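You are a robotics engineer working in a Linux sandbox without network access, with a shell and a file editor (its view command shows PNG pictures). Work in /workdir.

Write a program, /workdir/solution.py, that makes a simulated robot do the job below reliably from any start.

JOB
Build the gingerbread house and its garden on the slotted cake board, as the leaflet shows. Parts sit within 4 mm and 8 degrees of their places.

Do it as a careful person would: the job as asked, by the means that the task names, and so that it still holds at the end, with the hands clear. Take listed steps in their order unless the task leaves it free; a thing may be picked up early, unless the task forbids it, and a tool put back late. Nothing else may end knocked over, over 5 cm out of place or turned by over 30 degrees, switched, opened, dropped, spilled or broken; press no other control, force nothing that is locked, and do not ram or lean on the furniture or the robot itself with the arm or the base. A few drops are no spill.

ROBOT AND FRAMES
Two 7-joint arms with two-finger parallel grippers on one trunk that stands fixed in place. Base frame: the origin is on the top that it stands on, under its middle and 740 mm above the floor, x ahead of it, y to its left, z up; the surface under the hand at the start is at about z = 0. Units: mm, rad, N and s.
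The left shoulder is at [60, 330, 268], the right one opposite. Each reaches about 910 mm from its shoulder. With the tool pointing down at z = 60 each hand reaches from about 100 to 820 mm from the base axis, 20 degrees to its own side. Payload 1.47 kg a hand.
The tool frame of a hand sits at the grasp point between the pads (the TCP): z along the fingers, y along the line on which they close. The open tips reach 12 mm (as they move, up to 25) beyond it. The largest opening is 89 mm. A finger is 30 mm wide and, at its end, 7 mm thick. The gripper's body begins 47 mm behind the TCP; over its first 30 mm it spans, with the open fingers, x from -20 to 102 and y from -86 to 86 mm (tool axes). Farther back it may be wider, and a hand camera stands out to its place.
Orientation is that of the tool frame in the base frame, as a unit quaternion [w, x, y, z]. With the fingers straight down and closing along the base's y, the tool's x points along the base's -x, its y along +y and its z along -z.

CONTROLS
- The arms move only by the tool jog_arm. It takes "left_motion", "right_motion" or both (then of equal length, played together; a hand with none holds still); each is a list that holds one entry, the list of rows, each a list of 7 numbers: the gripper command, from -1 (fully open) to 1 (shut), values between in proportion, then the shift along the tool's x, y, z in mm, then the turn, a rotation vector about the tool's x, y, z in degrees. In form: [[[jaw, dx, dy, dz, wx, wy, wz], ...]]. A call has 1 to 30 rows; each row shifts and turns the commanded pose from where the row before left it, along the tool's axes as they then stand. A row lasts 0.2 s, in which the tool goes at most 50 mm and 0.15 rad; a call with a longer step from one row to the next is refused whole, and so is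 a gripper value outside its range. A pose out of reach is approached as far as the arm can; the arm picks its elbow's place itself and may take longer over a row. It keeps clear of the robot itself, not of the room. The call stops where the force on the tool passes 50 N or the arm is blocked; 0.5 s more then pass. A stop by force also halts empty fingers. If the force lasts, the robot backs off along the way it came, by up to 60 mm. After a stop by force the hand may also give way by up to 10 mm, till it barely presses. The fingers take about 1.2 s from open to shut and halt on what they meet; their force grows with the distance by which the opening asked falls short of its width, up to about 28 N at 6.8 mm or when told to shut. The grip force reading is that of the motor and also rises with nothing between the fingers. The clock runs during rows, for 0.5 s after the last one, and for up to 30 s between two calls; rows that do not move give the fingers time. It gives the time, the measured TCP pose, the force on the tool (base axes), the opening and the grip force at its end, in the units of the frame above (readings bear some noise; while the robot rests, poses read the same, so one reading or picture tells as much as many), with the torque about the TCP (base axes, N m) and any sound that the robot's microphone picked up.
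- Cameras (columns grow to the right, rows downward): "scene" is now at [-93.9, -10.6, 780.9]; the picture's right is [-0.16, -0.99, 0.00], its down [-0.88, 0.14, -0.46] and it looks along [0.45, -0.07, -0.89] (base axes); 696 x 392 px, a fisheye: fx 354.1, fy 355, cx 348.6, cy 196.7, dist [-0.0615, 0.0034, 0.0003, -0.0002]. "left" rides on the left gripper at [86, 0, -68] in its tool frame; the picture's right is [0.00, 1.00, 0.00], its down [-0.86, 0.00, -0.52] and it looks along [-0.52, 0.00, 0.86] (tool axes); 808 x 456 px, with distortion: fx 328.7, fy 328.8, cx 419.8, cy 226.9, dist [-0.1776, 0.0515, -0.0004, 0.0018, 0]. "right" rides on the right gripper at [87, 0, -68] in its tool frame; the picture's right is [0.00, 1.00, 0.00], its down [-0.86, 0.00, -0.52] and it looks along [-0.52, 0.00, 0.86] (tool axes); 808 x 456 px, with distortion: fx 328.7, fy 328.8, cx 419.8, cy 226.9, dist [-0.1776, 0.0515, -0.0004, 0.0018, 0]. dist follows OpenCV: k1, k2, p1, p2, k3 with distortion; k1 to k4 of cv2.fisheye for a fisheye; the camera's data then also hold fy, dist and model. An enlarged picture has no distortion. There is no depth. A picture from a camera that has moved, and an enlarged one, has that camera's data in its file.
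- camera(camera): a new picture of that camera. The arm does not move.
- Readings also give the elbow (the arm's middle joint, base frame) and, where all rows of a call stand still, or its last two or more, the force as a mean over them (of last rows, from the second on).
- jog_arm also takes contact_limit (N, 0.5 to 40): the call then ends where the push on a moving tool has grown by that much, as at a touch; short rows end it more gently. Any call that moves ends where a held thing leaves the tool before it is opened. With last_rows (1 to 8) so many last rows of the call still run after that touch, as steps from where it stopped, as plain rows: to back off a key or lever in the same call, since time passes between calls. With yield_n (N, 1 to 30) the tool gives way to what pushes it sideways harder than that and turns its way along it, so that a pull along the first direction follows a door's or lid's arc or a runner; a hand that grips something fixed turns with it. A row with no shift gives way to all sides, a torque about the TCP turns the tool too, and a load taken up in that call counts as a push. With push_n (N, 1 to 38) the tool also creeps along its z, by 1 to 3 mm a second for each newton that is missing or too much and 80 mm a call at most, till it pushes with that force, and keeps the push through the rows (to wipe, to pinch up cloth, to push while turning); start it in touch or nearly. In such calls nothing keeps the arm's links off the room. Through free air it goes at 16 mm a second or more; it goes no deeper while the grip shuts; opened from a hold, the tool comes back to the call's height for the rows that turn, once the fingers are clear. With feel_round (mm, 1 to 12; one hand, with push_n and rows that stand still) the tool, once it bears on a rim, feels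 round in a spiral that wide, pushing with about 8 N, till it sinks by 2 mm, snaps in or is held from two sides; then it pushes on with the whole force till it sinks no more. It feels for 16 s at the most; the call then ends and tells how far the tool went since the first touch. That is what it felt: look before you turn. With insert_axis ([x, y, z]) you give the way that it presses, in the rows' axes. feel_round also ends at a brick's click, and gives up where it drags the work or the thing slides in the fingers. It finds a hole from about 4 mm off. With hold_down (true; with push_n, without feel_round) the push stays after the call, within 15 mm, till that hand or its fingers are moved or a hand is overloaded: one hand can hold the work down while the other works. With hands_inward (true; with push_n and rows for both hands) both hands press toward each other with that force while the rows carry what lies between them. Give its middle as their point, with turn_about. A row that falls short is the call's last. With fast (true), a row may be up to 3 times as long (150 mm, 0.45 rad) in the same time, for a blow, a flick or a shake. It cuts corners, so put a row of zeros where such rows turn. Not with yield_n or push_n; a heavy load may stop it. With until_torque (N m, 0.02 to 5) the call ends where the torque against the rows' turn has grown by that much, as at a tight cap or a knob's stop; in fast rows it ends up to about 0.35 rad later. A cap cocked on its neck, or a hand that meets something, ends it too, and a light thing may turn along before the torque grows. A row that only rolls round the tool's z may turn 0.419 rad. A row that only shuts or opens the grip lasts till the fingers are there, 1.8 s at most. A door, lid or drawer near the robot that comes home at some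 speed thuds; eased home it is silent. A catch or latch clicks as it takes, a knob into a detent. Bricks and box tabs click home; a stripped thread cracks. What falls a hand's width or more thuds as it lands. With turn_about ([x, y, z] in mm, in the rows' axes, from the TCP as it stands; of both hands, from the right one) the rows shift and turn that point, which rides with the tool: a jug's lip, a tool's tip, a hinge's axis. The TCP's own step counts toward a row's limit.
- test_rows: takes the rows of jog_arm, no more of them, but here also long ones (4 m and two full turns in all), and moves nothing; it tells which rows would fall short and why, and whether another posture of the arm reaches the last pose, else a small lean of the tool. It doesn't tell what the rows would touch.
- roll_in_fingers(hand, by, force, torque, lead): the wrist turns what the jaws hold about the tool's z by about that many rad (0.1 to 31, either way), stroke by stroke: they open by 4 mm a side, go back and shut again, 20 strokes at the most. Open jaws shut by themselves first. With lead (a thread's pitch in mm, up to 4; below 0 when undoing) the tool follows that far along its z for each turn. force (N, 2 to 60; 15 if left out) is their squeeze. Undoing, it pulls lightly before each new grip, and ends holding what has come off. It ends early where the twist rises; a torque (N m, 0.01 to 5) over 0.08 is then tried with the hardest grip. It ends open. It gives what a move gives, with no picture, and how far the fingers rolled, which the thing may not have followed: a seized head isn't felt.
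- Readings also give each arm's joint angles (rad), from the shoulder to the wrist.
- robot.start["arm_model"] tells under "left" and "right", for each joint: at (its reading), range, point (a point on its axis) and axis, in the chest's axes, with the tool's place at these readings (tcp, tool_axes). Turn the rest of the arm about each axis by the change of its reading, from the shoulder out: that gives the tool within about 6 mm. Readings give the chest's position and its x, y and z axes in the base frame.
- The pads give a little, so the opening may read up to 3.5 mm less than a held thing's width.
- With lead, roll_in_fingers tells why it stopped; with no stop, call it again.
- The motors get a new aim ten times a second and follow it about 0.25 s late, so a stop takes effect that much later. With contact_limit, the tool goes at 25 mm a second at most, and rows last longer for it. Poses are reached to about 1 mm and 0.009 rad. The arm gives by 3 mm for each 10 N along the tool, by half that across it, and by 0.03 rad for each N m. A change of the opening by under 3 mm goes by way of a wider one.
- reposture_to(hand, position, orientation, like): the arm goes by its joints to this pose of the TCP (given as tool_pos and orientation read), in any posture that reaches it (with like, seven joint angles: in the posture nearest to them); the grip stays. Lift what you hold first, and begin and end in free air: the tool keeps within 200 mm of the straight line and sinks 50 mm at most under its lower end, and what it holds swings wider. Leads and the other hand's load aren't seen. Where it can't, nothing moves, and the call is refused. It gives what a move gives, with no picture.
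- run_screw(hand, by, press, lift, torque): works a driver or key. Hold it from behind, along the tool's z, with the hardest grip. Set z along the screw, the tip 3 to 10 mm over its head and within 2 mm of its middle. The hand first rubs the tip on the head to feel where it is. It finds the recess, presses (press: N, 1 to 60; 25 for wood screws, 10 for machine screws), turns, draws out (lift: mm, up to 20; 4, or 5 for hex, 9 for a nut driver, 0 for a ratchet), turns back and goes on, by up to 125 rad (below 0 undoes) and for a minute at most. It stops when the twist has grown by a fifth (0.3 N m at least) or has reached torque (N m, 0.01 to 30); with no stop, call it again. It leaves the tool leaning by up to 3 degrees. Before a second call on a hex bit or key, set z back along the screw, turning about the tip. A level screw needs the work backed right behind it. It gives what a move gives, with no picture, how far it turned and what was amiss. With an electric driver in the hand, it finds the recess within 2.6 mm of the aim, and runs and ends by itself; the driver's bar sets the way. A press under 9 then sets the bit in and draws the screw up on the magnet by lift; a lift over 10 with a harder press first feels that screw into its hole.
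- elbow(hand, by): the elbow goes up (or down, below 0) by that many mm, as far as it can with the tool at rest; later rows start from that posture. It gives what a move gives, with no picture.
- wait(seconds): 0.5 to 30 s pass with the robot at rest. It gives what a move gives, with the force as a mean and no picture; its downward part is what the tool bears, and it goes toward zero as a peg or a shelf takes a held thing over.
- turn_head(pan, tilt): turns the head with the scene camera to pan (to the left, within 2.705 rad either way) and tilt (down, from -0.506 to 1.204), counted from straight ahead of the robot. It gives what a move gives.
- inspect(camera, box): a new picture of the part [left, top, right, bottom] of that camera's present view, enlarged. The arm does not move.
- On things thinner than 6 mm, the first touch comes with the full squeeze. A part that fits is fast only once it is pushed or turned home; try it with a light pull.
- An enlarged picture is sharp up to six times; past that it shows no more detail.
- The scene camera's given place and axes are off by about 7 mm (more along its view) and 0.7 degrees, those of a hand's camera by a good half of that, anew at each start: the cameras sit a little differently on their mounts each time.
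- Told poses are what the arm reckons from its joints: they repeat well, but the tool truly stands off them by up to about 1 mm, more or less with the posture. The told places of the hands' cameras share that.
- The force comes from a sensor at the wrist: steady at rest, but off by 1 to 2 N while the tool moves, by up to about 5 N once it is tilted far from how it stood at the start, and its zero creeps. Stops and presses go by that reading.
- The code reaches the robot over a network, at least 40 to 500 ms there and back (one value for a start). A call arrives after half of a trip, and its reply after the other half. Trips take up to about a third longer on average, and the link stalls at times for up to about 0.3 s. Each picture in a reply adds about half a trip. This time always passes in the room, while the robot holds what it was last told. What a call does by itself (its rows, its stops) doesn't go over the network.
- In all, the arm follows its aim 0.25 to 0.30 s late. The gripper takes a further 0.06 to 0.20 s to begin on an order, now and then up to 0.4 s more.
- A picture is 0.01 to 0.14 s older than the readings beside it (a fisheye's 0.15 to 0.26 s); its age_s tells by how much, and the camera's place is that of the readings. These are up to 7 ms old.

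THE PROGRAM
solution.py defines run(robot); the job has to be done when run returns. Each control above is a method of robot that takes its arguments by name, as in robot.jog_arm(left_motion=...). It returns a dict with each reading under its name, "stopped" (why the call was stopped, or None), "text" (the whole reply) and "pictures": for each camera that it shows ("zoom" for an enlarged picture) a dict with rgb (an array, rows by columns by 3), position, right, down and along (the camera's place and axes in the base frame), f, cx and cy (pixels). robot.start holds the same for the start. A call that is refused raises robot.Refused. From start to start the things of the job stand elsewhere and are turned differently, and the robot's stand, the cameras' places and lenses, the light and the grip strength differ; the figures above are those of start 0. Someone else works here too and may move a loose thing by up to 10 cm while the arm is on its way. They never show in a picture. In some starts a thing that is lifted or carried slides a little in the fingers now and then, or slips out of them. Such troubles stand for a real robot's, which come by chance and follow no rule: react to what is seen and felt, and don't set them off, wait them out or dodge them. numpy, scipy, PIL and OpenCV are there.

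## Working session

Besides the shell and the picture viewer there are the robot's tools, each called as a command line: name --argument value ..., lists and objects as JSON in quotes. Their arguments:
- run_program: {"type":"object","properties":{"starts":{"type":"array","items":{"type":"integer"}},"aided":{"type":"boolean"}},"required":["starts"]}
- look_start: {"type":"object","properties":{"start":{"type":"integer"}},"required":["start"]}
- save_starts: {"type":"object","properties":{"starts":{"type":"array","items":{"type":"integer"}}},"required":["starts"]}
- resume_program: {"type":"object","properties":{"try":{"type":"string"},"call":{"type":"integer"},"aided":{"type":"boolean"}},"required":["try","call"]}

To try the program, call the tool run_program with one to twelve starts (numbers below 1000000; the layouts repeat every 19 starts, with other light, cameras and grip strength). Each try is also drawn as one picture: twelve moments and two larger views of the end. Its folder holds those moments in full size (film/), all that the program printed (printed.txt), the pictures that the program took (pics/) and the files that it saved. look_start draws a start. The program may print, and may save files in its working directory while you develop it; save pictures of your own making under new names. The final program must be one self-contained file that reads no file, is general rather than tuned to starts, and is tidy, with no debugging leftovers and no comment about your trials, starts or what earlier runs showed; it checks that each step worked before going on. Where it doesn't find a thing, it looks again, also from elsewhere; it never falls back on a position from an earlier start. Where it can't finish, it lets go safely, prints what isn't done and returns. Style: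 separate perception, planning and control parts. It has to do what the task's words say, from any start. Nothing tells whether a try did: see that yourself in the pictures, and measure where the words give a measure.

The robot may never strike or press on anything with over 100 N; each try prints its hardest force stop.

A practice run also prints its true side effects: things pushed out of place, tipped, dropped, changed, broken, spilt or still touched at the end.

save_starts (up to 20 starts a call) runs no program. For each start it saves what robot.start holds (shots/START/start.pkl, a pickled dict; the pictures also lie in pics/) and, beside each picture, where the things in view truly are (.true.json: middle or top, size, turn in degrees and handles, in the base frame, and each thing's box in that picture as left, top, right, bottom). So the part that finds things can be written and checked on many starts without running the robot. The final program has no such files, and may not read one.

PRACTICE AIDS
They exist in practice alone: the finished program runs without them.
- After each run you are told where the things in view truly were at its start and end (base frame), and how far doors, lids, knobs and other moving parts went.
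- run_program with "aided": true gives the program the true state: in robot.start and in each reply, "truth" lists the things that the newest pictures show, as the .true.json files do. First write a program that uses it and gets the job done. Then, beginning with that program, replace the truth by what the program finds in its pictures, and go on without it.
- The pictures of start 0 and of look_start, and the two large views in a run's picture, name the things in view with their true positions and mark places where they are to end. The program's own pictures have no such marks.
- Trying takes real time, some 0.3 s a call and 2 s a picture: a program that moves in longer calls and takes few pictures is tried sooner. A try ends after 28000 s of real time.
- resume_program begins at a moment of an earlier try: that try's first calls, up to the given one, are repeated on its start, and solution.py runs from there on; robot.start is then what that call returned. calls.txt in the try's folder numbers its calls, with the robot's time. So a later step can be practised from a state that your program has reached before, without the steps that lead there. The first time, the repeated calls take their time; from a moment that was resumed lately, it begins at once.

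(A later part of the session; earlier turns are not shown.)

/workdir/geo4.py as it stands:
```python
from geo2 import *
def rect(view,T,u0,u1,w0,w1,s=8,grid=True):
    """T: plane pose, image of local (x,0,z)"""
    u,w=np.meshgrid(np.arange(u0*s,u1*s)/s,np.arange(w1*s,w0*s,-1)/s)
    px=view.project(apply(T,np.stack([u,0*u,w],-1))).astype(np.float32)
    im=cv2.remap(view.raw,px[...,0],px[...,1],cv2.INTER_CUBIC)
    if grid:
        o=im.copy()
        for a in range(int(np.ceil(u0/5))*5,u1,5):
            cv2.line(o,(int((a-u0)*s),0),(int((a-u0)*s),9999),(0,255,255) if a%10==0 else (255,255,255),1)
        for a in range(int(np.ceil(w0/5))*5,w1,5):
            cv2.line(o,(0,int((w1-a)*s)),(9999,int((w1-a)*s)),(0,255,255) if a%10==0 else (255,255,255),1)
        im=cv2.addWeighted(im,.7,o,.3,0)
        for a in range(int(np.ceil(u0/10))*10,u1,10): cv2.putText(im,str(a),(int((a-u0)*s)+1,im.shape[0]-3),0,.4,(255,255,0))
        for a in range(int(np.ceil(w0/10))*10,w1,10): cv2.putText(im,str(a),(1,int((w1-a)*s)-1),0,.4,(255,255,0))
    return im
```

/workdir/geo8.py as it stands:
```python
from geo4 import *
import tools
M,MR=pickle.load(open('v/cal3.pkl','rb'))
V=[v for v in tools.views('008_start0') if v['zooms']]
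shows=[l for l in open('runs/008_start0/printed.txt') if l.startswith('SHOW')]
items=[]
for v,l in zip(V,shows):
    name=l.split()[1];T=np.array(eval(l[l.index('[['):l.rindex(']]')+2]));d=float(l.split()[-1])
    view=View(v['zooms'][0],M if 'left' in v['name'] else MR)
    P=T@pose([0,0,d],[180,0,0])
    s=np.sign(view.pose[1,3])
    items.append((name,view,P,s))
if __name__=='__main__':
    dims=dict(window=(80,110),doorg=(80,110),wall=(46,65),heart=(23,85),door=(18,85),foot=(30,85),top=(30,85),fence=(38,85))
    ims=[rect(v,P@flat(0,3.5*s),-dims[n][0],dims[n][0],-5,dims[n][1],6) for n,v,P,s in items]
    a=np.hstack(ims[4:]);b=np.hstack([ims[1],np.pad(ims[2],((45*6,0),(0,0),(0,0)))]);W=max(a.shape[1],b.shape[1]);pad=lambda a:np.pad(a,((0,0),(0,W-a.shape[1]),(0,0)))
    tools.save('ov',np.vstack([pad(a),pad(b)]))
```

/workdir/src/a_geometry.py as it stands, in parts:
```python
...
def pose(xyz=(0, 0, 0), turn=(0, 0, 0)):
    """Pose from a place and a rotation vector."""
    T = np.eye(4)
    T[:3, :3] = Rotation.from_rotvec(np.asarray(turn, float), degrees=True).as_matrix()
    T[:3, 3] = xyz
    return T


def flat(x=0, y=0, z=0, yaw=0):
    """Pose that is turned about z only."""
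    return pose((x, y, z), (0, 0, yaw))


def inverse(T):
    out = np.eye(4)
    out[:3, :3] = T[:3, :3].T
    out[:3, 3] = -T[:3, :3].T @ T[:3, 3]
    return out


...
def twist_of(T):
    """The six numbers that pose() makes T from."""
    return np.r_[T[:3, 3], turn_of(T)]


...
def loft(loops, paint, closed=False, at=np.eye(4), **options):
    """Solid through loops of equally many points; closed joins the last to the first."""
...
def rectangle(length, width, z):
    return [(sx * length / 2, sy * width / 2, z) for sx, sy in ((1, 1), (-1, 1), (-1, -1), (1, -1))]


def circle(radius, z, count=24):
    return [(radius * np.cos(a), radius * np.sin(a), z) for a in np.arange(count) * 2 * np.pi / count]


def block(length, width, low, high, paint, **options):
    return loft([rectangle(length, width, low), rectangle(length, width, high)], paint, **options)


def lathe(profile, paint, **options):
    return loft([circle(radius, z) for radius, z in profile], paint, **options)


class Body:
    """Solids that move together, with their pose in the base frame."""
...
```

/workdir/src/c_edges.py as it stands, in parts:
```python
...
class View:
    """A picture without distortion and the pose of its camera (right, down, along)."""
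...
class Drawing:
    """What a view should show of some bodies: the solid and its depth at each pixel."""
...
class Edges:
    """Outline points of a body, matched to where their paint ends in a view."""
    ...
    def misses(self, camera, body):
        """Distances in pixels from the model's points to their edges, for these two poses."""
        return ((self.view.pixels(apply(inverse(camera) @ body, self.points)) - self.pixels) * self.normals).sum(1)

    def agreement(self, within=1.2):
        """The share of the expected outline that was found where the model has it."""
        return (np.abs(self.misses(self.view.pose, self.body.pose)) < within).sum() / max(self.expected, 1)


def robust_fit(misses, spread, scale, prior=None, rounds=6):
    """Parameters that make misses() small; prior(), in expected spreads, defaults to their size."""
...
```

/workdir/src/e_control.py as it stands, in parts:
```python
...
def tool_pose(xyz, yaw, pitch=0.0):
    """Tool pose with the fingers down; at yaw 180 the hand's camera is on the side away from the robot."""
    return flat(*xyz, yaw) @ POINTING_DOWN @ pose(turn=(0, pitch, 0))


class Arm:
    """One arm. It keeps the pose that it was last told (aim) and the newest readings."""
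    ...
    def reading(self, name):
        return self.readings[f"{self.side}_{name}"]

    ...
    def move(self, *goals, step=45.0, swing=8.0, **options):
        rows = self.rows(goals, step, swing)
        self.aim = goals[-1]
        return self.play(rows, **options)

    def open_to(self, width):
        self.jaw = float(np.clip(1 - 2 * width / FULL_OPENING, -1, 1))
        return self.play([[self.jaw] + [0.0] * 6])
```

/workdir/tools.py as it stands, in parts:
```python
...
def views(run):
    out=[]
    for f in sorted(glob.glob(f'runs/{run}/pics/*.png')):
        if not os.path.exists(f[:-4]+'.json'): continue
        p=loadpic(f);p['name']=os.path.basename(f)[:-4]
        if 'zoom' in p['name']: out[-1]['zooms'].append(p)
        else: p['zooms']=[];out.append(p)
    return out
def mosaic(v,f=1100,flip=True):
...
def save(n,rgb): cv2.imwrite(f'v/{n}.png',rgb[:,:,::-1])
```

View /workdir/v/ov.png

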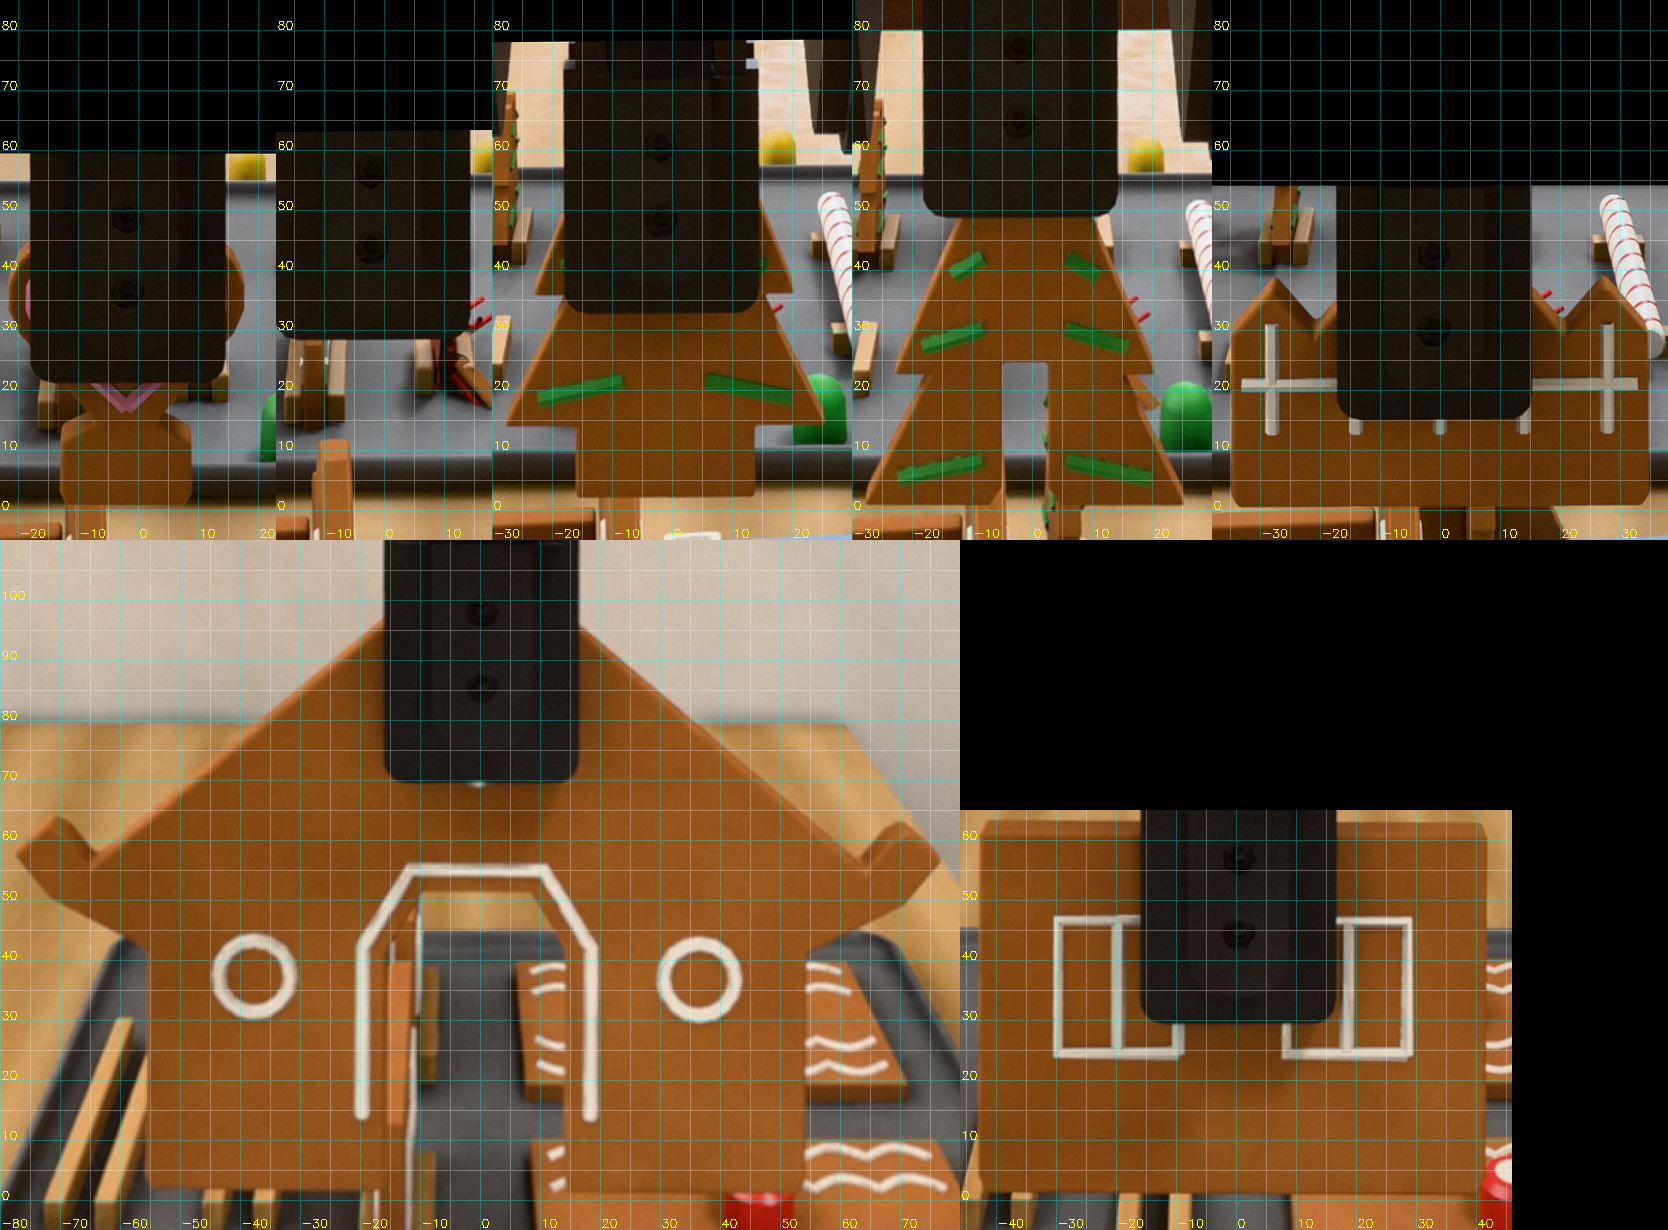

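```bash
cd /workdir; cat > exp3.py <<'EOF'
def run(robot):
    rd=dict(robot.start);L=Arm(robot,'left',rd)
    T={t['name']:t for t in robot.start['truth']}
    print([t['name'] for t in robot.start['truth'] if 'ginger' not in t['name']], list(robot.start.keys())[-4:], T['gingerbread door'])
    d=T['gingerbread door'];xy=d['centre'][:2];yaw=d['yaw']
    L.jaw=0.4
    L.move(tool_pose([*xy,220],yaw),tool_pose([*xy,100],yaw),tool_pose([*xy,61],yaw),step=40)
    for w in [5.5,4.5,3.5,2.5,1.5,0.5,0]:
        L.open_to(w);print(w,L.opening,L.reading('grip_force'),L.force,rd['time'],[l for l in rd['text'].split('\n') if 'sound' in l or 'hear' in l])
        L.open_to(20)
EOF
cat explib.py src/a_geometry.py src/e_control.py exp3.py > solution.py
```

```text
(no output)
```

run_program --starts '[0,2,3]' --aided true

```text
start 0: the program ran to its end; ended at 23 s after 15 calls; force stops 0; side effects: house door broken; picture: runs/009_start0/film.png
truly, at the start (base frame, mm): slotted cake board middle [496.0, 48.0, 12.0], turned 93.0 degrees; gingerbread door gable middle [435.0, -235.0, 56.0], turned 90.0 degrees; gingerbread window gable middle [390.0, -235.0, 56.0], turned 90.0 degrees; gingerbread side wall middle [480.0, -291.0, 34.0], turned 90.0 degrees; gingerbread roof panel middle [581.0, -291.0, 15.0], turned 90.0 degrees; gingerbread tree foot middle [435.0, 305.0, 35.0], turned 90.0 degrees; gingerbread tree top middle [390.0, 305.0, 43.0], turned 90.0 degrees; gingerbread fence middle [480.0, 301.0, 23.0], turned 90.0 degrees; gingerbread side wall middle [480.0, -179.0, 34.0], turned 90.0 degrees; gingerbread roof panel middle [581.0, -179.0, 15.0], turned 90.0 degrees; gingerbread tree foot middle [435.0, 405.0, 35.0], turned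 90.0 degrees; gingerbread tree top middle [390.0, 405.0, 43.0], turned 90.0 degrees; gingerbread fence middle [480.0, 409.0, 23.0], turned 90.0 degrees; gingerbread door middle [525.0, 305.0, 28.0], turned 90.0 degrees; gingerbread heart middle [525.0, 405.0, 27.0], turned 90.0 degrees; peppermint stick middle [573.0, 355.0, 17.0], turned 0.0 degrees
truly, at the end (base frame, mm): slotted cake board middle [496.0, 48.0, 12.0], turned 93.0 degrees; gingerbread door gable middle [435.0, -235.0, 56.0], turned 90.0 degrees; gingerbread window gable middle [390.0, -235.0, 56.0], turned 90.0 degrees; gingerbread side wall middle [480.0, -291.0, 34.0], turned 90.0 degrees; gingerbread roof panel middle [581.0, -291.0, 15.0], turned 90.0 degrees; gingerbread tree foot middle [435.0, 305.0, 35.0], turned 90.0 degrees; gingerbread tree top middle [390.0, 305.0, 43.0], turned 90.0 degrees; gingerbread fence middle [480.0, 301.0, 23.0], turned 90.0 degrees; gingerbread side wall middle [480.0, -179.0, 34.0], turned 90.0 degrees; gingerbread roof panel middle [581.0, -179.0, 15.0], turned 90.0 degrees; gingerbread tree foot middle [435.0, 405.0, 35.0], turned 90.0 degrees; gingerbread tree top middle [390.0, 405.0, 43.0], turned 90.0 degrees; gingerbread fence middle [480.0, 409.0, 23.0], turned 90.0 degrees; gingerbread door middle [9550.0, -13300.0, -60716.0], turned 90.0 degrees; gingerbread heart middle [525.0, 405.0, 27.0], turned 90.0 degrees; peppermint stick middle [573.0, 355.0, 17.0], turned 10.0 degrees
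['slotted cake board', 'peppermint stick'] ['head pan, tilt', 'truth', 'pictures', 'arm_model'] {'name': 'gingerbread door', 'centre': [525.0, 305.0, 28.0], 'size': [27.0, 7.0, 48.0], 'yaw': 90.0, 'tilt': 0, 'foot_top_z': [4.0, 52.0]}
5.5 6.6 3.7 [ 0.3 -0.1  0.2] 5.1 []
4.5 6.6 8.1 [ 0.1 -0.1  0.2] 7.6 []
3.5 8.8 16.4 [0.2 0.  0.1] 10.7 ['heard: crash']
2.5 1.8 0.0 [ 0.3 -0.1  0.1] 13.6 []
1.5 0.0 22.8 [ 0.  -0.1  0. ] 16.1 []
0.5 0.0 22.7 [0.  0.2 0.2] 18.6 []
0 0.0 22.6 [0.1 0.1 0.4] 21.3 []

start 2: the program ran to its end; ended at 22 s after 15 calls; force stops 0; side effects: house door broken; picture: runs/009_start2/film.png
truly, at the start (base frame, mm): slotted cake board middle [519.0, 1.0, 12.0], turned 86.0 degrees; gingerbread door gable middle [435.0, -285.0, 56.0], turned 90.0 degrees; gingerbread window gable middle [390.0, -285.0, 56.0], turned 90.0 degrees; gingerbread side wall middle [480.0, -341.0, 34.0], turned 90.0 degrees; gingerbread roof panel middle [581.0, -341.0, 15.0], turned 90.0 degrees; gingerbread tree foot middle [435.0, 255.0, 35.0], turned 90.0 degrees; gingerbread tree top middle [390.0, 255.0, 43.0], turned 90.0 degrees; gingerbread fence middle [480.0, 251.0, 23.0], turned 90.0 degrees; gingerbread side wall middle [480.0, -229.0, 34.0], turned 90.0 degrees; gingerbread roof panel middle [581.0, -229.0, 15.0], turned 90.0 degrees; gingerbread tree foot middle [435.0, 355.0, 35.0], turned 90.0 degrees; gingerbread tree top middle [390.0, 355.0, 43.0], turned 90.0 degrees; gingerbread fence middle [480.0, 359.0, 23.0], turned 90.0 degrees; gingerbread door middle [525.0, 255.0, 28.0], turned 90.0 degrees; gingerbread heart middle [525.0, 355.0, 27.0], turned 90.0 degrees; peppermint stick middle [573.0, 305.0, 17.0],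 turned 0.0 degrees
truly, at the end (base frame, mm): slotted cake board middle [519.0, 1.0, 12.0], turned 86.0 degrees; gingerbread door gable middle [435.0, -285.0, 56.0], turned 90.0 degrees; gingerbread window gable middle [390.0, -285.0, 56.0], turned 90.0 degrees; gingerbread side wall middle [480.0, -341.0, 34.0], turned 90.0 degrees; gingerbread roof panel middle [581.0, -341.0, 15.0], turned 90.0 degrees; gingerbread tree foot middle [435.0, 255.0, 35.0], turned 90.0 degrees; gingerbread tree top middle [390.0, 255.0, 43.0], turned 90.0 degrees; gingerbread fence middle [480.0, 251.0, 23.0], turned 90.0 degrees; gingerbread side wall middle [480.0, -229.0, 34.0], turned 90.0 degrees; gingerbread roof panel middle [581.0, -229.0, 15.0], turned 90.0 degrees; gingerbread tree foot middle [435.0, 355.0, 35.0], turned 90.0 degrees; gingerbread tree top middle [390.0, 355.0, 43.0], turned 90.0 degrees; gingerbread fence middle [480.0, 359.0, 23.0], turned 90.0 degrees; gingerbread door middle [9548.0, -13352.0, -60716.0], turned 90.0 degrees; gingerbread heart middle [525.0, 355.0, 27.0], turned 90.0 degrees; peppermint stick middle [573.0, 305.0, 17.0], turned 8.0 degrees
['slotted cake board', 'peppermint stick'] ['head pan, tilt', 'truth', 'pictures', 'arm_model'] {'name': 'gingerbread door', 'centre': [525.0, 255.0, 28.0], 'size': [27.0, 7.0, 48.0], 'yaw': 90.0, 'tilt': 0, 'foot_top_z': [4.0, 52.0]}
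5.5 6.6 4.1 [ 0.4  0.1 -0.1] 5.0 []
4.5 6.6 7.9 [ 0.1  0.  -0.4] 7.5 []
3.5 7.3 9.5 [ 0.2  0.1 -0.5] 9.9 []
2.5 6.3 24.3 [ 0.6  0.2 -0.5] 12.9 ['heard: crash']
1.5 0.0 23.0 [ 0.4  0.  -0.2] 15.3 []
0.5 0.0 22.5 [ 0.5 -0.2 -0.2] 17.8 []
0 0.0 23.2 [ 0.3 -0.4 -0.3] 20.3 []

start 3: the program ran to its end; ended at 25 s after 15 calls; force stops 0; side effects: house door broken; picture: runs/009_start3/film.png
truly, at the start (base frame, mm): slotted cake board middle [549.0, -7.0, 12.0], turned 91.0 degrees; gingerbread door gable middle [485.0, -285.0, 56.0], turned 90.0 degrees; gingerbread window gable middle [440.0, -285.0, 56.0], turned 90.0 degrees; gingerbread side wall middle [530.0, -341.0, 34.0], turned 90.0 degrees; gingerbread roof panel middle [631.0, -341.0, 15.0], turned 90.0 degrees; gingerbread tree foot middle [485.0, 255.0, 35.0], turned 90.0 degrees; gingerbread tree top middle [440.0, 255.0, 43.0], turned 90.0 degrees; gingerbread fence middle [530.0, 251.0, 23.0], turned 90.0 degrees; gingerbread side wall middle [530.0, -229.0, 34.0], turned 90.0 degrees; gingerbread roof panel middle [631.0, -229.0, 15.0], turned 90.0 degrees; gingerbread tree foot middle [485.0, 355.0, 35.0], turned 90.0 degrees; gingerbread tree top middle [440.0, 355.0, 43.0], turned 90.0 degrees; gingerbread fence middle [530.0, 359.0, 23.0], turned 90.0 degrees; gingerbread door middle [575.0, 255.0, 28.0], turned 90.0 degrees; gingerbread heart middle [575.0, 355.0, 27.0], turned 90.0 degrees; peppermint stick middle [623.0, 305.0, 17.0], turned 0.0 degrees
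truly, at the end (base frame, mm): slotted cake board middle [549.0, -7.0, 12.0], turned 91.0 degrees; gingerbread door gable middle [485.0, -285.0, 56.0], turned 90.0 degrees; gingerbread window gable middle [440.0, -285.0, 56.0], turned 90.0 degrees; gingerbread side wall middle [530.0, -341.0, 34.0], turned 90.0 degrees; gingerbread roof panel middle [631.0, -341.0, 15.0], turned 90.0 degrees; gingerbread tree foot middle [485.0, 255.0, 35.0], turned 90.0 degrees; gingerbread tree top middle [440.0, 255.0, 43.0], turned 90.0 degrees; gingerbread fence middle [530.0, 251.0, 23.0], turned 90.0 degrees; gingerbread side wall middle [530.0, -229.0, 34.0], turned 90.0 degrees; gingerbread roof panel middle [631.0, -229.0, 15.0], turned 90.0 degrees; gingerbread tree foot middle [485.0, 355.0, 35.0], turned 90.0 degrees; gingerbread tree top middle [440.0, 355.0, 43.0], turned 90.0 degrees; gingerbread fence middle [530.0, 359.0, 23.0], turned 90.0 degrees; gingerbread door middle [9597.0, -13352.0, -60716.0], turned 90.0 degrees; gingerbread heart middle [575.0, 355.0, 27.0], turned 90.0 degrees; peppermint stick middle [623.0, 305.0, 17.0], turned 0.0 degrees
['slotted cake board', 'peppermint stick'] ['head pan, tilt', 'truth', 'pictures', 'arm_model'] {'name': 'gingerbread door', 'centre': [575.0, 255.0, 28.0], 'size': [27.0, 7.0, 48.0], 'yaw': 90.0, 'tilt': 0, 'foot_top_z': [4.0, 52.0]}
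5.5 6.7 3.6 [0.  0.2 0. ] 5.3 []
4.5 6.7 8.5 [0.1 0.1 0.2] 8.0 []
3.5 8.9 15.6 [0.2 0.  0.4] 11.3 ['heard: crash']
2.5 3.3 0.0 [ 0.1 -0.1  0.3] 14.2 []
1.5 0.0 20.8 [ 0.   0.3 -0.1] 17.2 []
0.5 0.0 22.7 [-0.3  0.1 -0.1] 20.2 []
0 0.0 22.0 [0. 0. 0.] 23.0 []
```

```bash
cd /workdir; ls -l --time-style=full-iso runs/*/film.png runs/*/solution.py | tail -12 | cut -c40-
```

```text
1-01 00:00:00.000000000 +0000 runs/006_start0/film.png
2-23 18:14:59.412619541 +0000 runs/006_start0/solution.py
1-01 00:00:00.000000000 +0000 runs/007_start0/film.png
2-23 18:23:57.505397814 +0000 runs/007_start0/solution.py
1-01 00:00:00.000000000 +0000 runs/008_start0/film.png
2-23 18:30:21.975644168 +0000 runs/008_start0/solution.py
1-01 00:00:00.000000000 +0000 runs/009_start0/film.png
2-23 18:39:02.450237661 +0000 runs/009_start0/solution.py
1-01 00:00:00.000000000 +0000 runs/009_start2/film.png
2-23 18:39:04.418724829 +0000 runs/009_start2/solution.py
1-01 00:00:00.000000000 +0000 runs/009_start3/film.png
2-23 18:39:05.331687132 +0000 runs/009_start3/solution.py
```

```bash
cd /workdir; cat > geo7.py <<'EOF'
from geo4 import *
import tools
M,MR=pickle.load(open('v/cal3.pkl','rb'))
V=[v for v in tools.views('006_start0') if v['zooms']]
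vl=View(tools.mosaic(V[5],flip=False),M);vr=View(tools.mosaic(V[8],flip=False),MR)
H=lambda x,y,z:pose((x,y,z),(-90,0,0))
a=rect(vl,H(480,355,10),-135,200,-120,10,4);b=rect(vr,H(480,-235,10),-135,200,-120,10,4)
tools.save('ov',np.vstack([a,b]))
EOF
python3 geo7.py
```

```text
(no output)
```

View /workdir/v/ov.png

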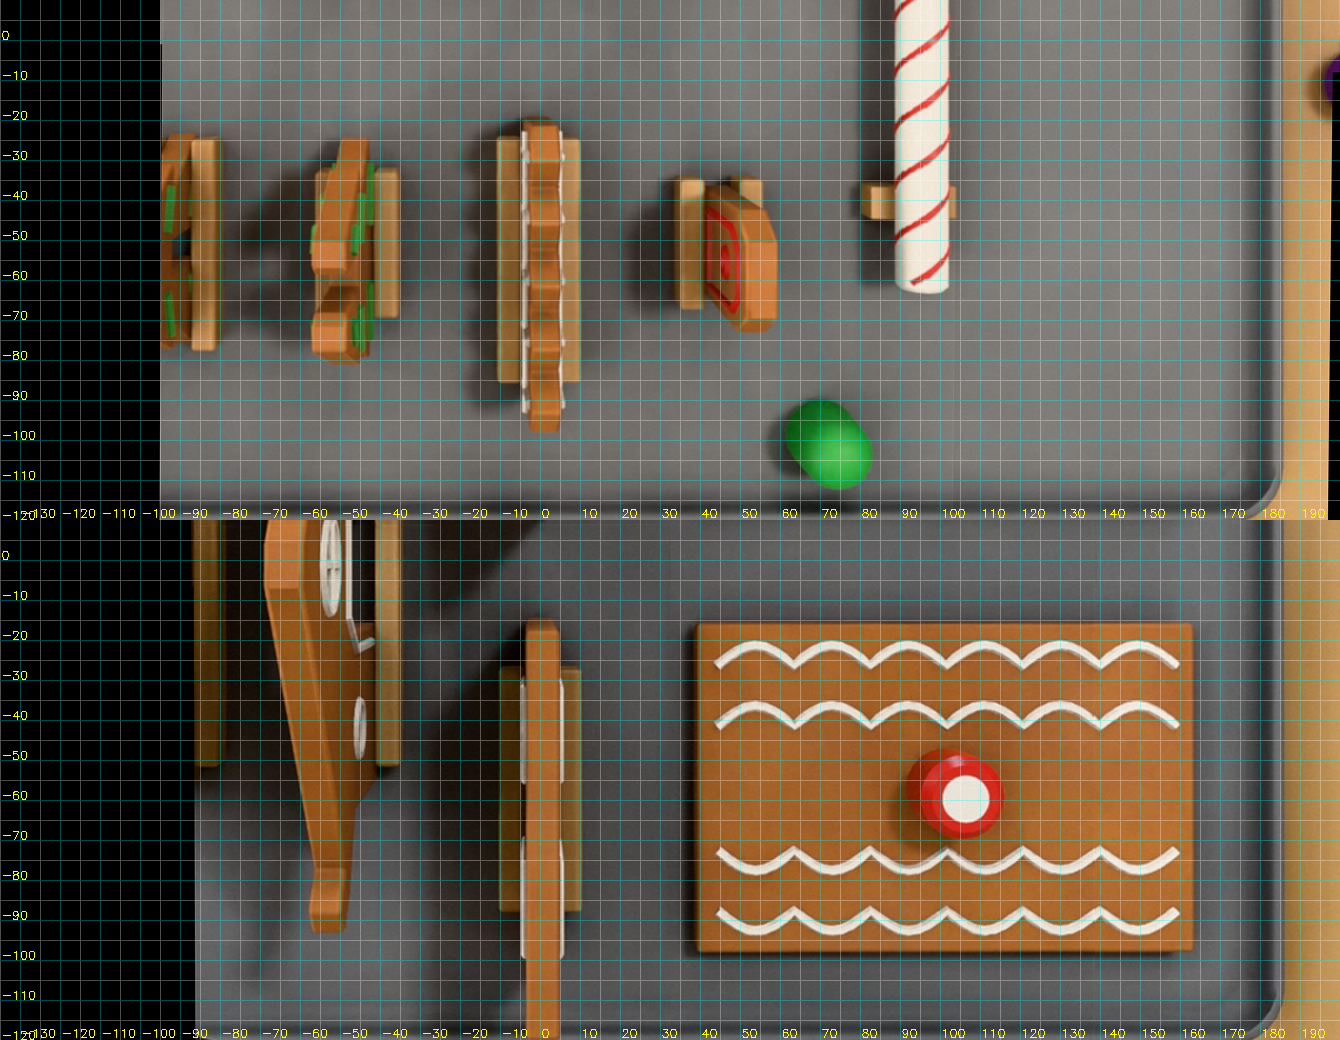

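```bash
cd /workdir; cat > src/b_kit.py <<'EOF'


# ============================================================================
# The kit: shapes of the board, the trays and the parts, and the leaflet's places
# ============================================================================

THICKNESS = 7.0
BOARD_TOP = 12.0
TRAY_TOP = 4.3
SLOT_DEPTH = 10.5
PITCH = 40.0
NOTCH = (63.8, 53.9)
STICK_RADIUS, STICK_LENGTH = 6.0, 120.0
GUMDROP_RADIUS, GUMDROP_HEIGHT = 9.0, 22.0
KNOB_RADIUS, KNOB_TOP = 10.0, 21.0

GABLE = [(54.7, 0), (54.7, 40), (70.7, 48.2), (77.4, 55.8), (71.2, 61.6), NOTCH, (3.4, 104.6)]
HALF_OUTLINES = {
    "window gable": GABLE,
    "door gable": [(9.5, 52), (15.5, 40), (15.5, 0)] + GABLE,
    "side wall": [(42.4, 0), (42.4, 60.4)],
    "heart": [(9.5, 0), (11, 2), (11, 12), (6.5, 15), (16, 25.5), (19.3, 31), (19.8, 36), (17.8, 41.5), (13.5, 44.6),
              (8, 44.8), (3.5, 42.5), (0, 38.5)],
    "door": [(12, 0), (13.5, 2), (13.5, 39), (7.5, 48)],
    "tree foot": [(15, 0), (15, 12), (27, 12), (17.5, 34), (21.5, 34), (9.5, 62), (5.8, 62), (3.8, 59), (3.8, 36)],
    "tree top": [(3.8, 24), (3.8, 3), (5.8, 0), (27, 0), (17.5, 22), (21.5, 22), (10, 50), (14, 50), (1.5, 78)],
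    "fence": [(33.5, 0), (35, 2), (35, 30), (28, 37), (21, 30), (14, 37), (7, 30), (0, 37)],
}


def cookie(half):
    """An upright part from its right half: x across, y through it, z up from its foot."""
    outline = list(half) + [(-x, z) for x, z in half[::-1] if x > 0]
    return [loft([[(x, y, z) for x, z in outline] for y in (-THICKNESS / 2, THICKNESS / 2)], "brown", rounding=0.8,
                 spacing=1.5)]


def gumdrop_shape(paint):
    return [lathe([(9, 0), (8.8, 12), (7.6, 17), (5, 20.5), (1.5, GUMDROP_HEIGHT)], paint, spacing=1.5)]


SHAPES = {kind: cookie(half) for kind, half in HALF_OUTLINES.items()}
SHAPES["roof panel"] = [block(124, 82, 0, THICKNESS, "brown", rounding=0.8),
                        lathe([(KNOB_RADIUS, THICKNESS), (KNOB_RADIUS, 18), (8, KNOB_TOP)], "red")]
SHAPES["peppermint stick"] = [lathe([(5, -60), (6, -59), (6, 59), (5, 60)], "sugar", at=pose(turn=(0, 90, 0)))]

SLOTS = {"right tree": (flat(-15, -108, BOARD_TOP, 90), 38.8), "left tree": (flat(20, 108, BOARD_TOP, 90), 38.8),
         "heart": (flat(43, -70, BOARD_TOP, 90), 30.8), "door": (flat(26, 25, BOARD_TOP, 25), 35.8),
         "right fence": (flat(96, -94, BOARD_TOP, 90), 78.8), "left fence": (flat(96, 94, BOARD_TOP, 90), 78.8)}
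RINGS = {"red": flat(63, -26, BOARD_TOP), "green": flat(63, 26, BOARD_TOP),
         "yellow": flat(98, -26, BOARD_TOP), "purple": flat(98, 26, BOARD_TOP)}
HOUSE = flat(-50, 0, BOARD_TOP)


def board_shape():
    """The board; its x points from the house to the garden's gate."""
    def frame(length, width, height, at):
        loops = [rectangle(length, width, 0), rectangle(length, width, height),
                 rectangle(length - 8.2, width - 8.2, height - 1.3), rectangle(length - 8.2, width - 8.2, 0)]
        return loft(loops, "white", closed=True, at=at, spacing=3)

    floor = [rectangle(85.4, 95.4, 0), rectangle(85.4, 95.4, 9.5), rectangle(82.4, 92.4, 11)]
    ring = [circle(12.6, 0), circle(12.6, 4.9), circle(9.6, 3.9), circle(9.6, 0)]
    return ([block(230, 280, 0, BOARD_TOP, "blue", rounding=2.5, spacing=4), frame(108.8, 119, 10.3, HOUSE),
             loft(floor, "white", at=HOUSE, spacing=3)]
            + [frame(length, 15.7, 8.6, at) for at, length in SLOTS.values()]
            + [loft(ring, "white", closed=True, at=at, spacing=9) for at in RINGS.values()])


# What each tray holds: kind, x, y and the length of the rails that it stands between.
TRAY_CONTENTS = {
    "right": [("window gable", -120, 0, 100), ("door gable", -75, 0, 100), ("side wall", -30, 56, 60),
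              ("side wall", -30, -56, 60), ("roof panel", 71, 56, 0), ("roof panel", 71, -56, 0)],
    "left": [("heart", 15, 50, 32), ("door", 15, -50, 32), ("peppermint stick", 63, 0, 0),
             ("tree foot", -75, -50, 36), ("tree foot", -75, 50, 36), ("tree top", -120, -50, 52),
             ("tree top", -120, 50, 52), ("fence", -30, -54, 60), ("fence", -30, 54, 60)],
}


def tray_shape(side):
    def rounded(inset, z):
        corners = rectangle(302 - 32, 242 - 32, z)
        return [(x + (16 - inset) * np.cos(a), y + (16 - inset) * np.sin(a), z) for k, (x, y, _) in enumerate(corners)
                for a in (k + np.linspace(0, 1, 4)) * np.pi / 2]

    solids = [loft([rounded(3, 0), rounded(0, 10), rounded(3, 10), rounded(6, TRAY_TOP)], "tray", spacing=4)]
    for kind, x, y, rail in TRAY_CONTENTS[side]:
        if rail:
            solids += [block(6, rail, TRAY_TOP, TRAY_TOP + 7, "wood", at=flat(x + dx, y)) for dx in (-7, 7)]
        elif kind == "peppermint stick":
            solids += [block(22, 8, TRAY_TOP, TRAY_TOP + 8, "wood", at=flat(x, y + dy)) for dy in (-40, 40)]
    return solids


def place_on_tray(kind, x, y):
    if kind == "roof panel":
        return flat(x, y, TRAY_TOP)
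    return flat(x, y, 17 if kind == "peppermint stick" else TRAY_TOP, 90)


def fingertip_reach(opening):
    """How far the fingertips stand beyond the TCP; the fingers swing on links."""
    return np.sqrt(53.5 ** 2 - (opening / 2 - 10) ** 2) - 28.9


def gripper_shape(opening):
    """The hand, in its tool frame."""
    tip, pad = fingertip_reach(opening), opening / 2
    solids = [block(60, 100, -150, -47, "shell")]
    for side in (1, -1):
        def section(inner, outer, z, half_width=15.0):
            return [(x, side * (pad + y), z) for x, y in ((half_width, inner), (-half_width, inner),
                                                          (-half_width, outer), (half_width, outer))]
        solids += [loft([section(0, 7, tip, 13), section(0, 7, tip - 2), section(0, 7, tip - 40)], "black"),
                   loft([section(7, 12, tip - 14), section(7, 12, tip - 40)], "black"),
                   loft([section(0, 12, tip - 40), section(0, 32, tip - 60), section(10, 46, tip - 70)], "black")]
    return solids
EOF
cat > dev.py <<'EOF'
import glob
for f in sorted(glob.glob('/workdir/src/*.py')): exec(compile(open(f).read(),f,'exec'))
import pickle,tools,json,time
np.set_printoptions(precision=2,suppress=True,linewidth=200)
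def overlay(view,bodies,name=None,paints=('white','blue','brown','red','sugar','tray','wood'),s=1,crop=None):
    dr=Drawing(view,bodies);im=cv2.resize(view.raw,None,fx=s,fy=s,interpolation=cv2.INTER_CUBIC)
    for b in bodies:
        for so,P,px,n in dr.outline(b,paints):
            for p in px: cv2.circle(im,tuple(np.rint(((p+.5)*s-.5)*16).astype(int)),12,(255,0,255) if so.paint!='brown' else (0,255,255),-1,cv2.LINE_AA,4)
    if crop is not None: im=im[int(crop[1]*s):int(crop[3]*s),int(crop[0]*s):int(crop[2]*s)]
    if name: tools.save(name,im)
    return im
def sheet(ims,name,W=1600):
    rows=[];cur=[]
    for im in ims:
        if cur and sum(i.shape[1] for i in cur)+im.shape[1]>W: rows.append(cur);cur=[]
        cur.append(im)
    rows.append(cur);out=[]
    for r in rows:
        h=max(i.shape[0] for i in r);out.append(np.hstack([np.pad(i,((0,h-i.shape[0]),(0,0),(0,0))) for i in r]))
    W=max(o.shape[1] for o in out)
    tools.save(name,np.vstack([np.pad(o,((0,0),(0,W-o.shape[1]),(0,0))) for o in out]))
EOF
cat > geo9.py <<'EOF'
from dev import *
from scipy.spatial import cKDTree
import geo8
M,MR=pickle.load(open('v/cal3.pkl','rb'))
V=[v for v in tools.views('006_start0') if v['zooms']]
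vs={s:[View(tools.mosaic(V[i],flip=False),m) for i in idx] for s,m,idx in [('left',M,(4,5,6)),('right',MR,(7,8,9))]}
TP={'left':flat(510,355),'right':flat(510,-235)}
obs={}
for side in vs:
    tray=Body(tray_shape(side),TP[side]);parts=[Body(SHAPES[k],TP[side]@place_on_tray(k,x,y),k) for k,x,y,_ in TRAY_CONTENTS[side]]
    for v in vs[side]:
        for reach in (10,6,4):
            dr=Drawing(v,[tray]+parts);es=[Edges(dr,p,('brown','red','sugar'),reach) for p in parts]
            x=robust_fit(lambda x:np.concatenate([e.misses(v.pose@pose(x[:3],x[3:]),e.body.pose) for e in es]),[1,1,1,.1,.1,.1],reach/3)
            v.pose=v.pose@pose(x[:3],x[3:])
        print(side,twist_of(inverse(v.told)@v.pose),[(e.body.name,round(float(e.agreement(1.5)),2)) for e in es])
        for p in parts: obs.setdefault(p.name,[]).append((v,p,[tray]+parts))
sheet([overlay(vs[s][i],[Body(tray_shape(s),TP[s])]+[Body(SHAPES[k],TP[s]@place_on_tray(k,x,y),k) for k,x,y,_ in TRAY_CONTENTS[s]]) for s,i in [('left',0)]],'ov')
names=dict(window='window gable',doorg='door gable',wall='side wall',heart='heart',foot='tree foot',top='tree top',fence='fence')
shows=[l for l in open('runs/008_start0/printed.txt') if l.startswith('SHOW')]
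for (n,v0,P,s),l in zip(geo8.items,shows):
    if n not in names: continue
    v=View.__new__(View);v.__dict__.update(v0.__dict__)
    T=np.array(eval(l[l.index('[['):l.rindex(']]')+2]));b=Body(SHAPES[names[n]],P,names[n]);g=Body(gripper_shape(6.5),T@pose((0,0,0)))
    for reach in (20,10,5):
        e=Edges(Drawing(v,[b,g]),b,('brown',),reach)
        x=robust_fit(lambda x:e.misses(v.pose,b.pose@pose(x[:3],x[3:])),[2,.3,2,.1,1,.1],reach/3);b.pose=b.pose@pose(x[:3],x[3:]);g.pose=pose(x[:3]@P[:3,:3].T)@g.pose
    print(n,twist_of(inverse(P)@b.pose),round(float(e.agreement(1.5)),2))
    obs[b.name].append((v,b,[b,g]))
for kind,half in HALF_OUTLINES.items():
    h=np.array(half,float)+np.random.RandomState(0).rand(len(half),2)*1e-3*(np.array(half)!=0)
    free=[(i,j) for i in range(len(h)) for j in (0,1) if h[i,j]!=0]
    h0=h.copy()
    for it in range(3):
        S=cookie(h.tolist());J=[]
        for i,j in free:
            g=h.copy();g[i,j]+=1e-6;Q=cookie(g.tolist())[0].points;J.append((Q-S[0].points)/1e-6 if Q.shape==S[0].points.shape else 0*S[0].points)
        J=np.array(J);tree=cKDTree(S[0].points);es=[]
        for v,p,bs in obs[kind]:
            p.solids=S;e=Edges(Drawing(v,bs),p,('brown',),4)
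            if len(e.points)>5: es.append((e,e.points.copy(),J[:,tree.query(e.points)[1]]))
        n=len(free)
        def miss(x):
            o=[]
            for k,(e,p,j) in enumerate(es):
                e.points=p+np.tensordot(x[:n],j,1);o.append(e.misses(e.view.pose,e.body.pose@pose(x[n+3*k:n+3*k+3])))
            return np.concatenate(o)
        x=robust_fit(miss,[.5]*n+[.15]*3*len(es),1.0)
        for (i,j),d in zip(free,x): h[i,j]+=d
    print(kind,[tuple(r) for r in h.round(1).tolist()])
EOF
time python3 geo9.py
```

```text
left [-4.2  -2.91  0.56 -0.59 -0.49  0.48] [('heart', 0.43), ('door', 0.66), ('peppermint stick', 0.8), ('tree foot', 0.42), ('tree foot', 0.43), ('tree top', 0.49), ('tree top', 0.5), ('fence', 0.61), ('fence', 0.49)]
left [-4.76 -4.39  0.83 -0.74 -0.44  0.55] [('heart', 0.81), ('door', 0.89), ('peppermint stick', 0.87), ('tree foot', 0.68), ('tree foot', 0.77), ('tree top', 0.7), ('tree top', 0.73), ('fence', 0.84), ('fence', 0.86)]
left [-3.67 -3.82  1.23 -0.82 -0.62  0.43] [('heart', 0.65), ('door', 0.83), ('peppermint stick', 0.71), ('tree foot', 0.47), ('tree foot', 0.64), ('tree top', 0.49), ('tree top', 0.66), ('fence', 0.88), ('fence', 0.83)]
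right [ 0.15  2.83 -4.53  0.28 -0.2   0.07] [('window gable', 0.9), ('door gable', 0.64), ('side wall', 0.93), ('side wall', 0.92), ('roof panel', 0.94), ('roof panel', 0.91)]
right [-0.53  2.35 -4.34  0.05 -0.19  0.03] [('window gable', 0.92), ('door gable', 0.82), ('side wall', 0.9), ('side wall', 0.93), ('roof panel', 0.91), ('roof panel', 0.93)]
right [ 0.78  2.   -3.93  0.02 -0.16  0.13] [('window gable', 0.69), ('door gable', 0.62), ('side wall', 0.68), ('side wall', 0.61), ('roof panel', 0.93), ('roof panel', 0.99)]
window [ 0.64  0.81  0.55 -0.08 -0.15  0.01] 0.71
doorg [-0.88  0.86  1.58 -0.11  0.42  0.  ] 0.6
wall [-0.84 -0.42  0.29 -0.19  0.35  0.03] 0.77
wall [-0.32 -0.14 -0.07 -0.18  0.04  0.03] 0.79
heart [-2.18  0.14  0.51 -0.01  0.27  0.01] 0.65
foot [-1.12  0.22  1.68 -0.01 -0.25  0.01] 0.71
top [-1.23  0.22  0.33 -0.    0.19  0.02] 0.76
fence [-0.12  1.4  -0.91  0.08  0.05 -0.02] 0.39
window gable [(54.7, 0.0), (54.9, 39.9), (70.8, 48.1), (77.5, 55.5), (71.5, 60.7), (64.4, 53.6), (3.5, 104.5)]
door gable [(10.2, 54.6), (14.7, 39.1), (15.1, 0.0), (54.7, 0.0), (54.9, 39.9), (71.0, 48.2), (77.6, 55.6), (71.3, 60.9), (64.4, 53.7), (4.3, 104.1)]
side wall [(42.4, 0.0), (42.4, 60.2)]
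heart [(11.3, 0.0), (11.1, 2.1), (10.9, 11.5), (6.4, 15.6), (15.9, 26.1), (19.5, 31.2), (19.8, 36.5), (18.0, 41.2), (13.3, 44.3), (8.0, 45.0), (3.2, 42.8), (0.0, 39.2)]
door [(12.0, 0.0), (13.4, 1.5), (13.3, 39.1), (8.0, 47.5)]
tree foot [(15.1, 0.0), (15.0, 12.1), (27.0, 11.7), (15.7, 33.9), (21.9, 33.9), (11.0, 61.9), (6.0, 62.0), (3.9, 58.7), (4.3, 35.8)]
tree top [(4.0, 24.0), (3.5, 3.8), (5.8, 0.0), (27.1, 0.0), (15.6, 22.1), (22.0, 21.6), (10.0, 49.9), (15.0, 49.8), (1.9, 77.7)]
fence [(33.7, 0.0), (35.0, 1.6), (35.0, 28.9), (28.2, 36.6), (21.1, 28.7), (14.1, 36.5), (7.0, 28.8), (0.0, 36.9)]
real	0m8.486s
user	0m9.274s
sys	0m0.438s
```

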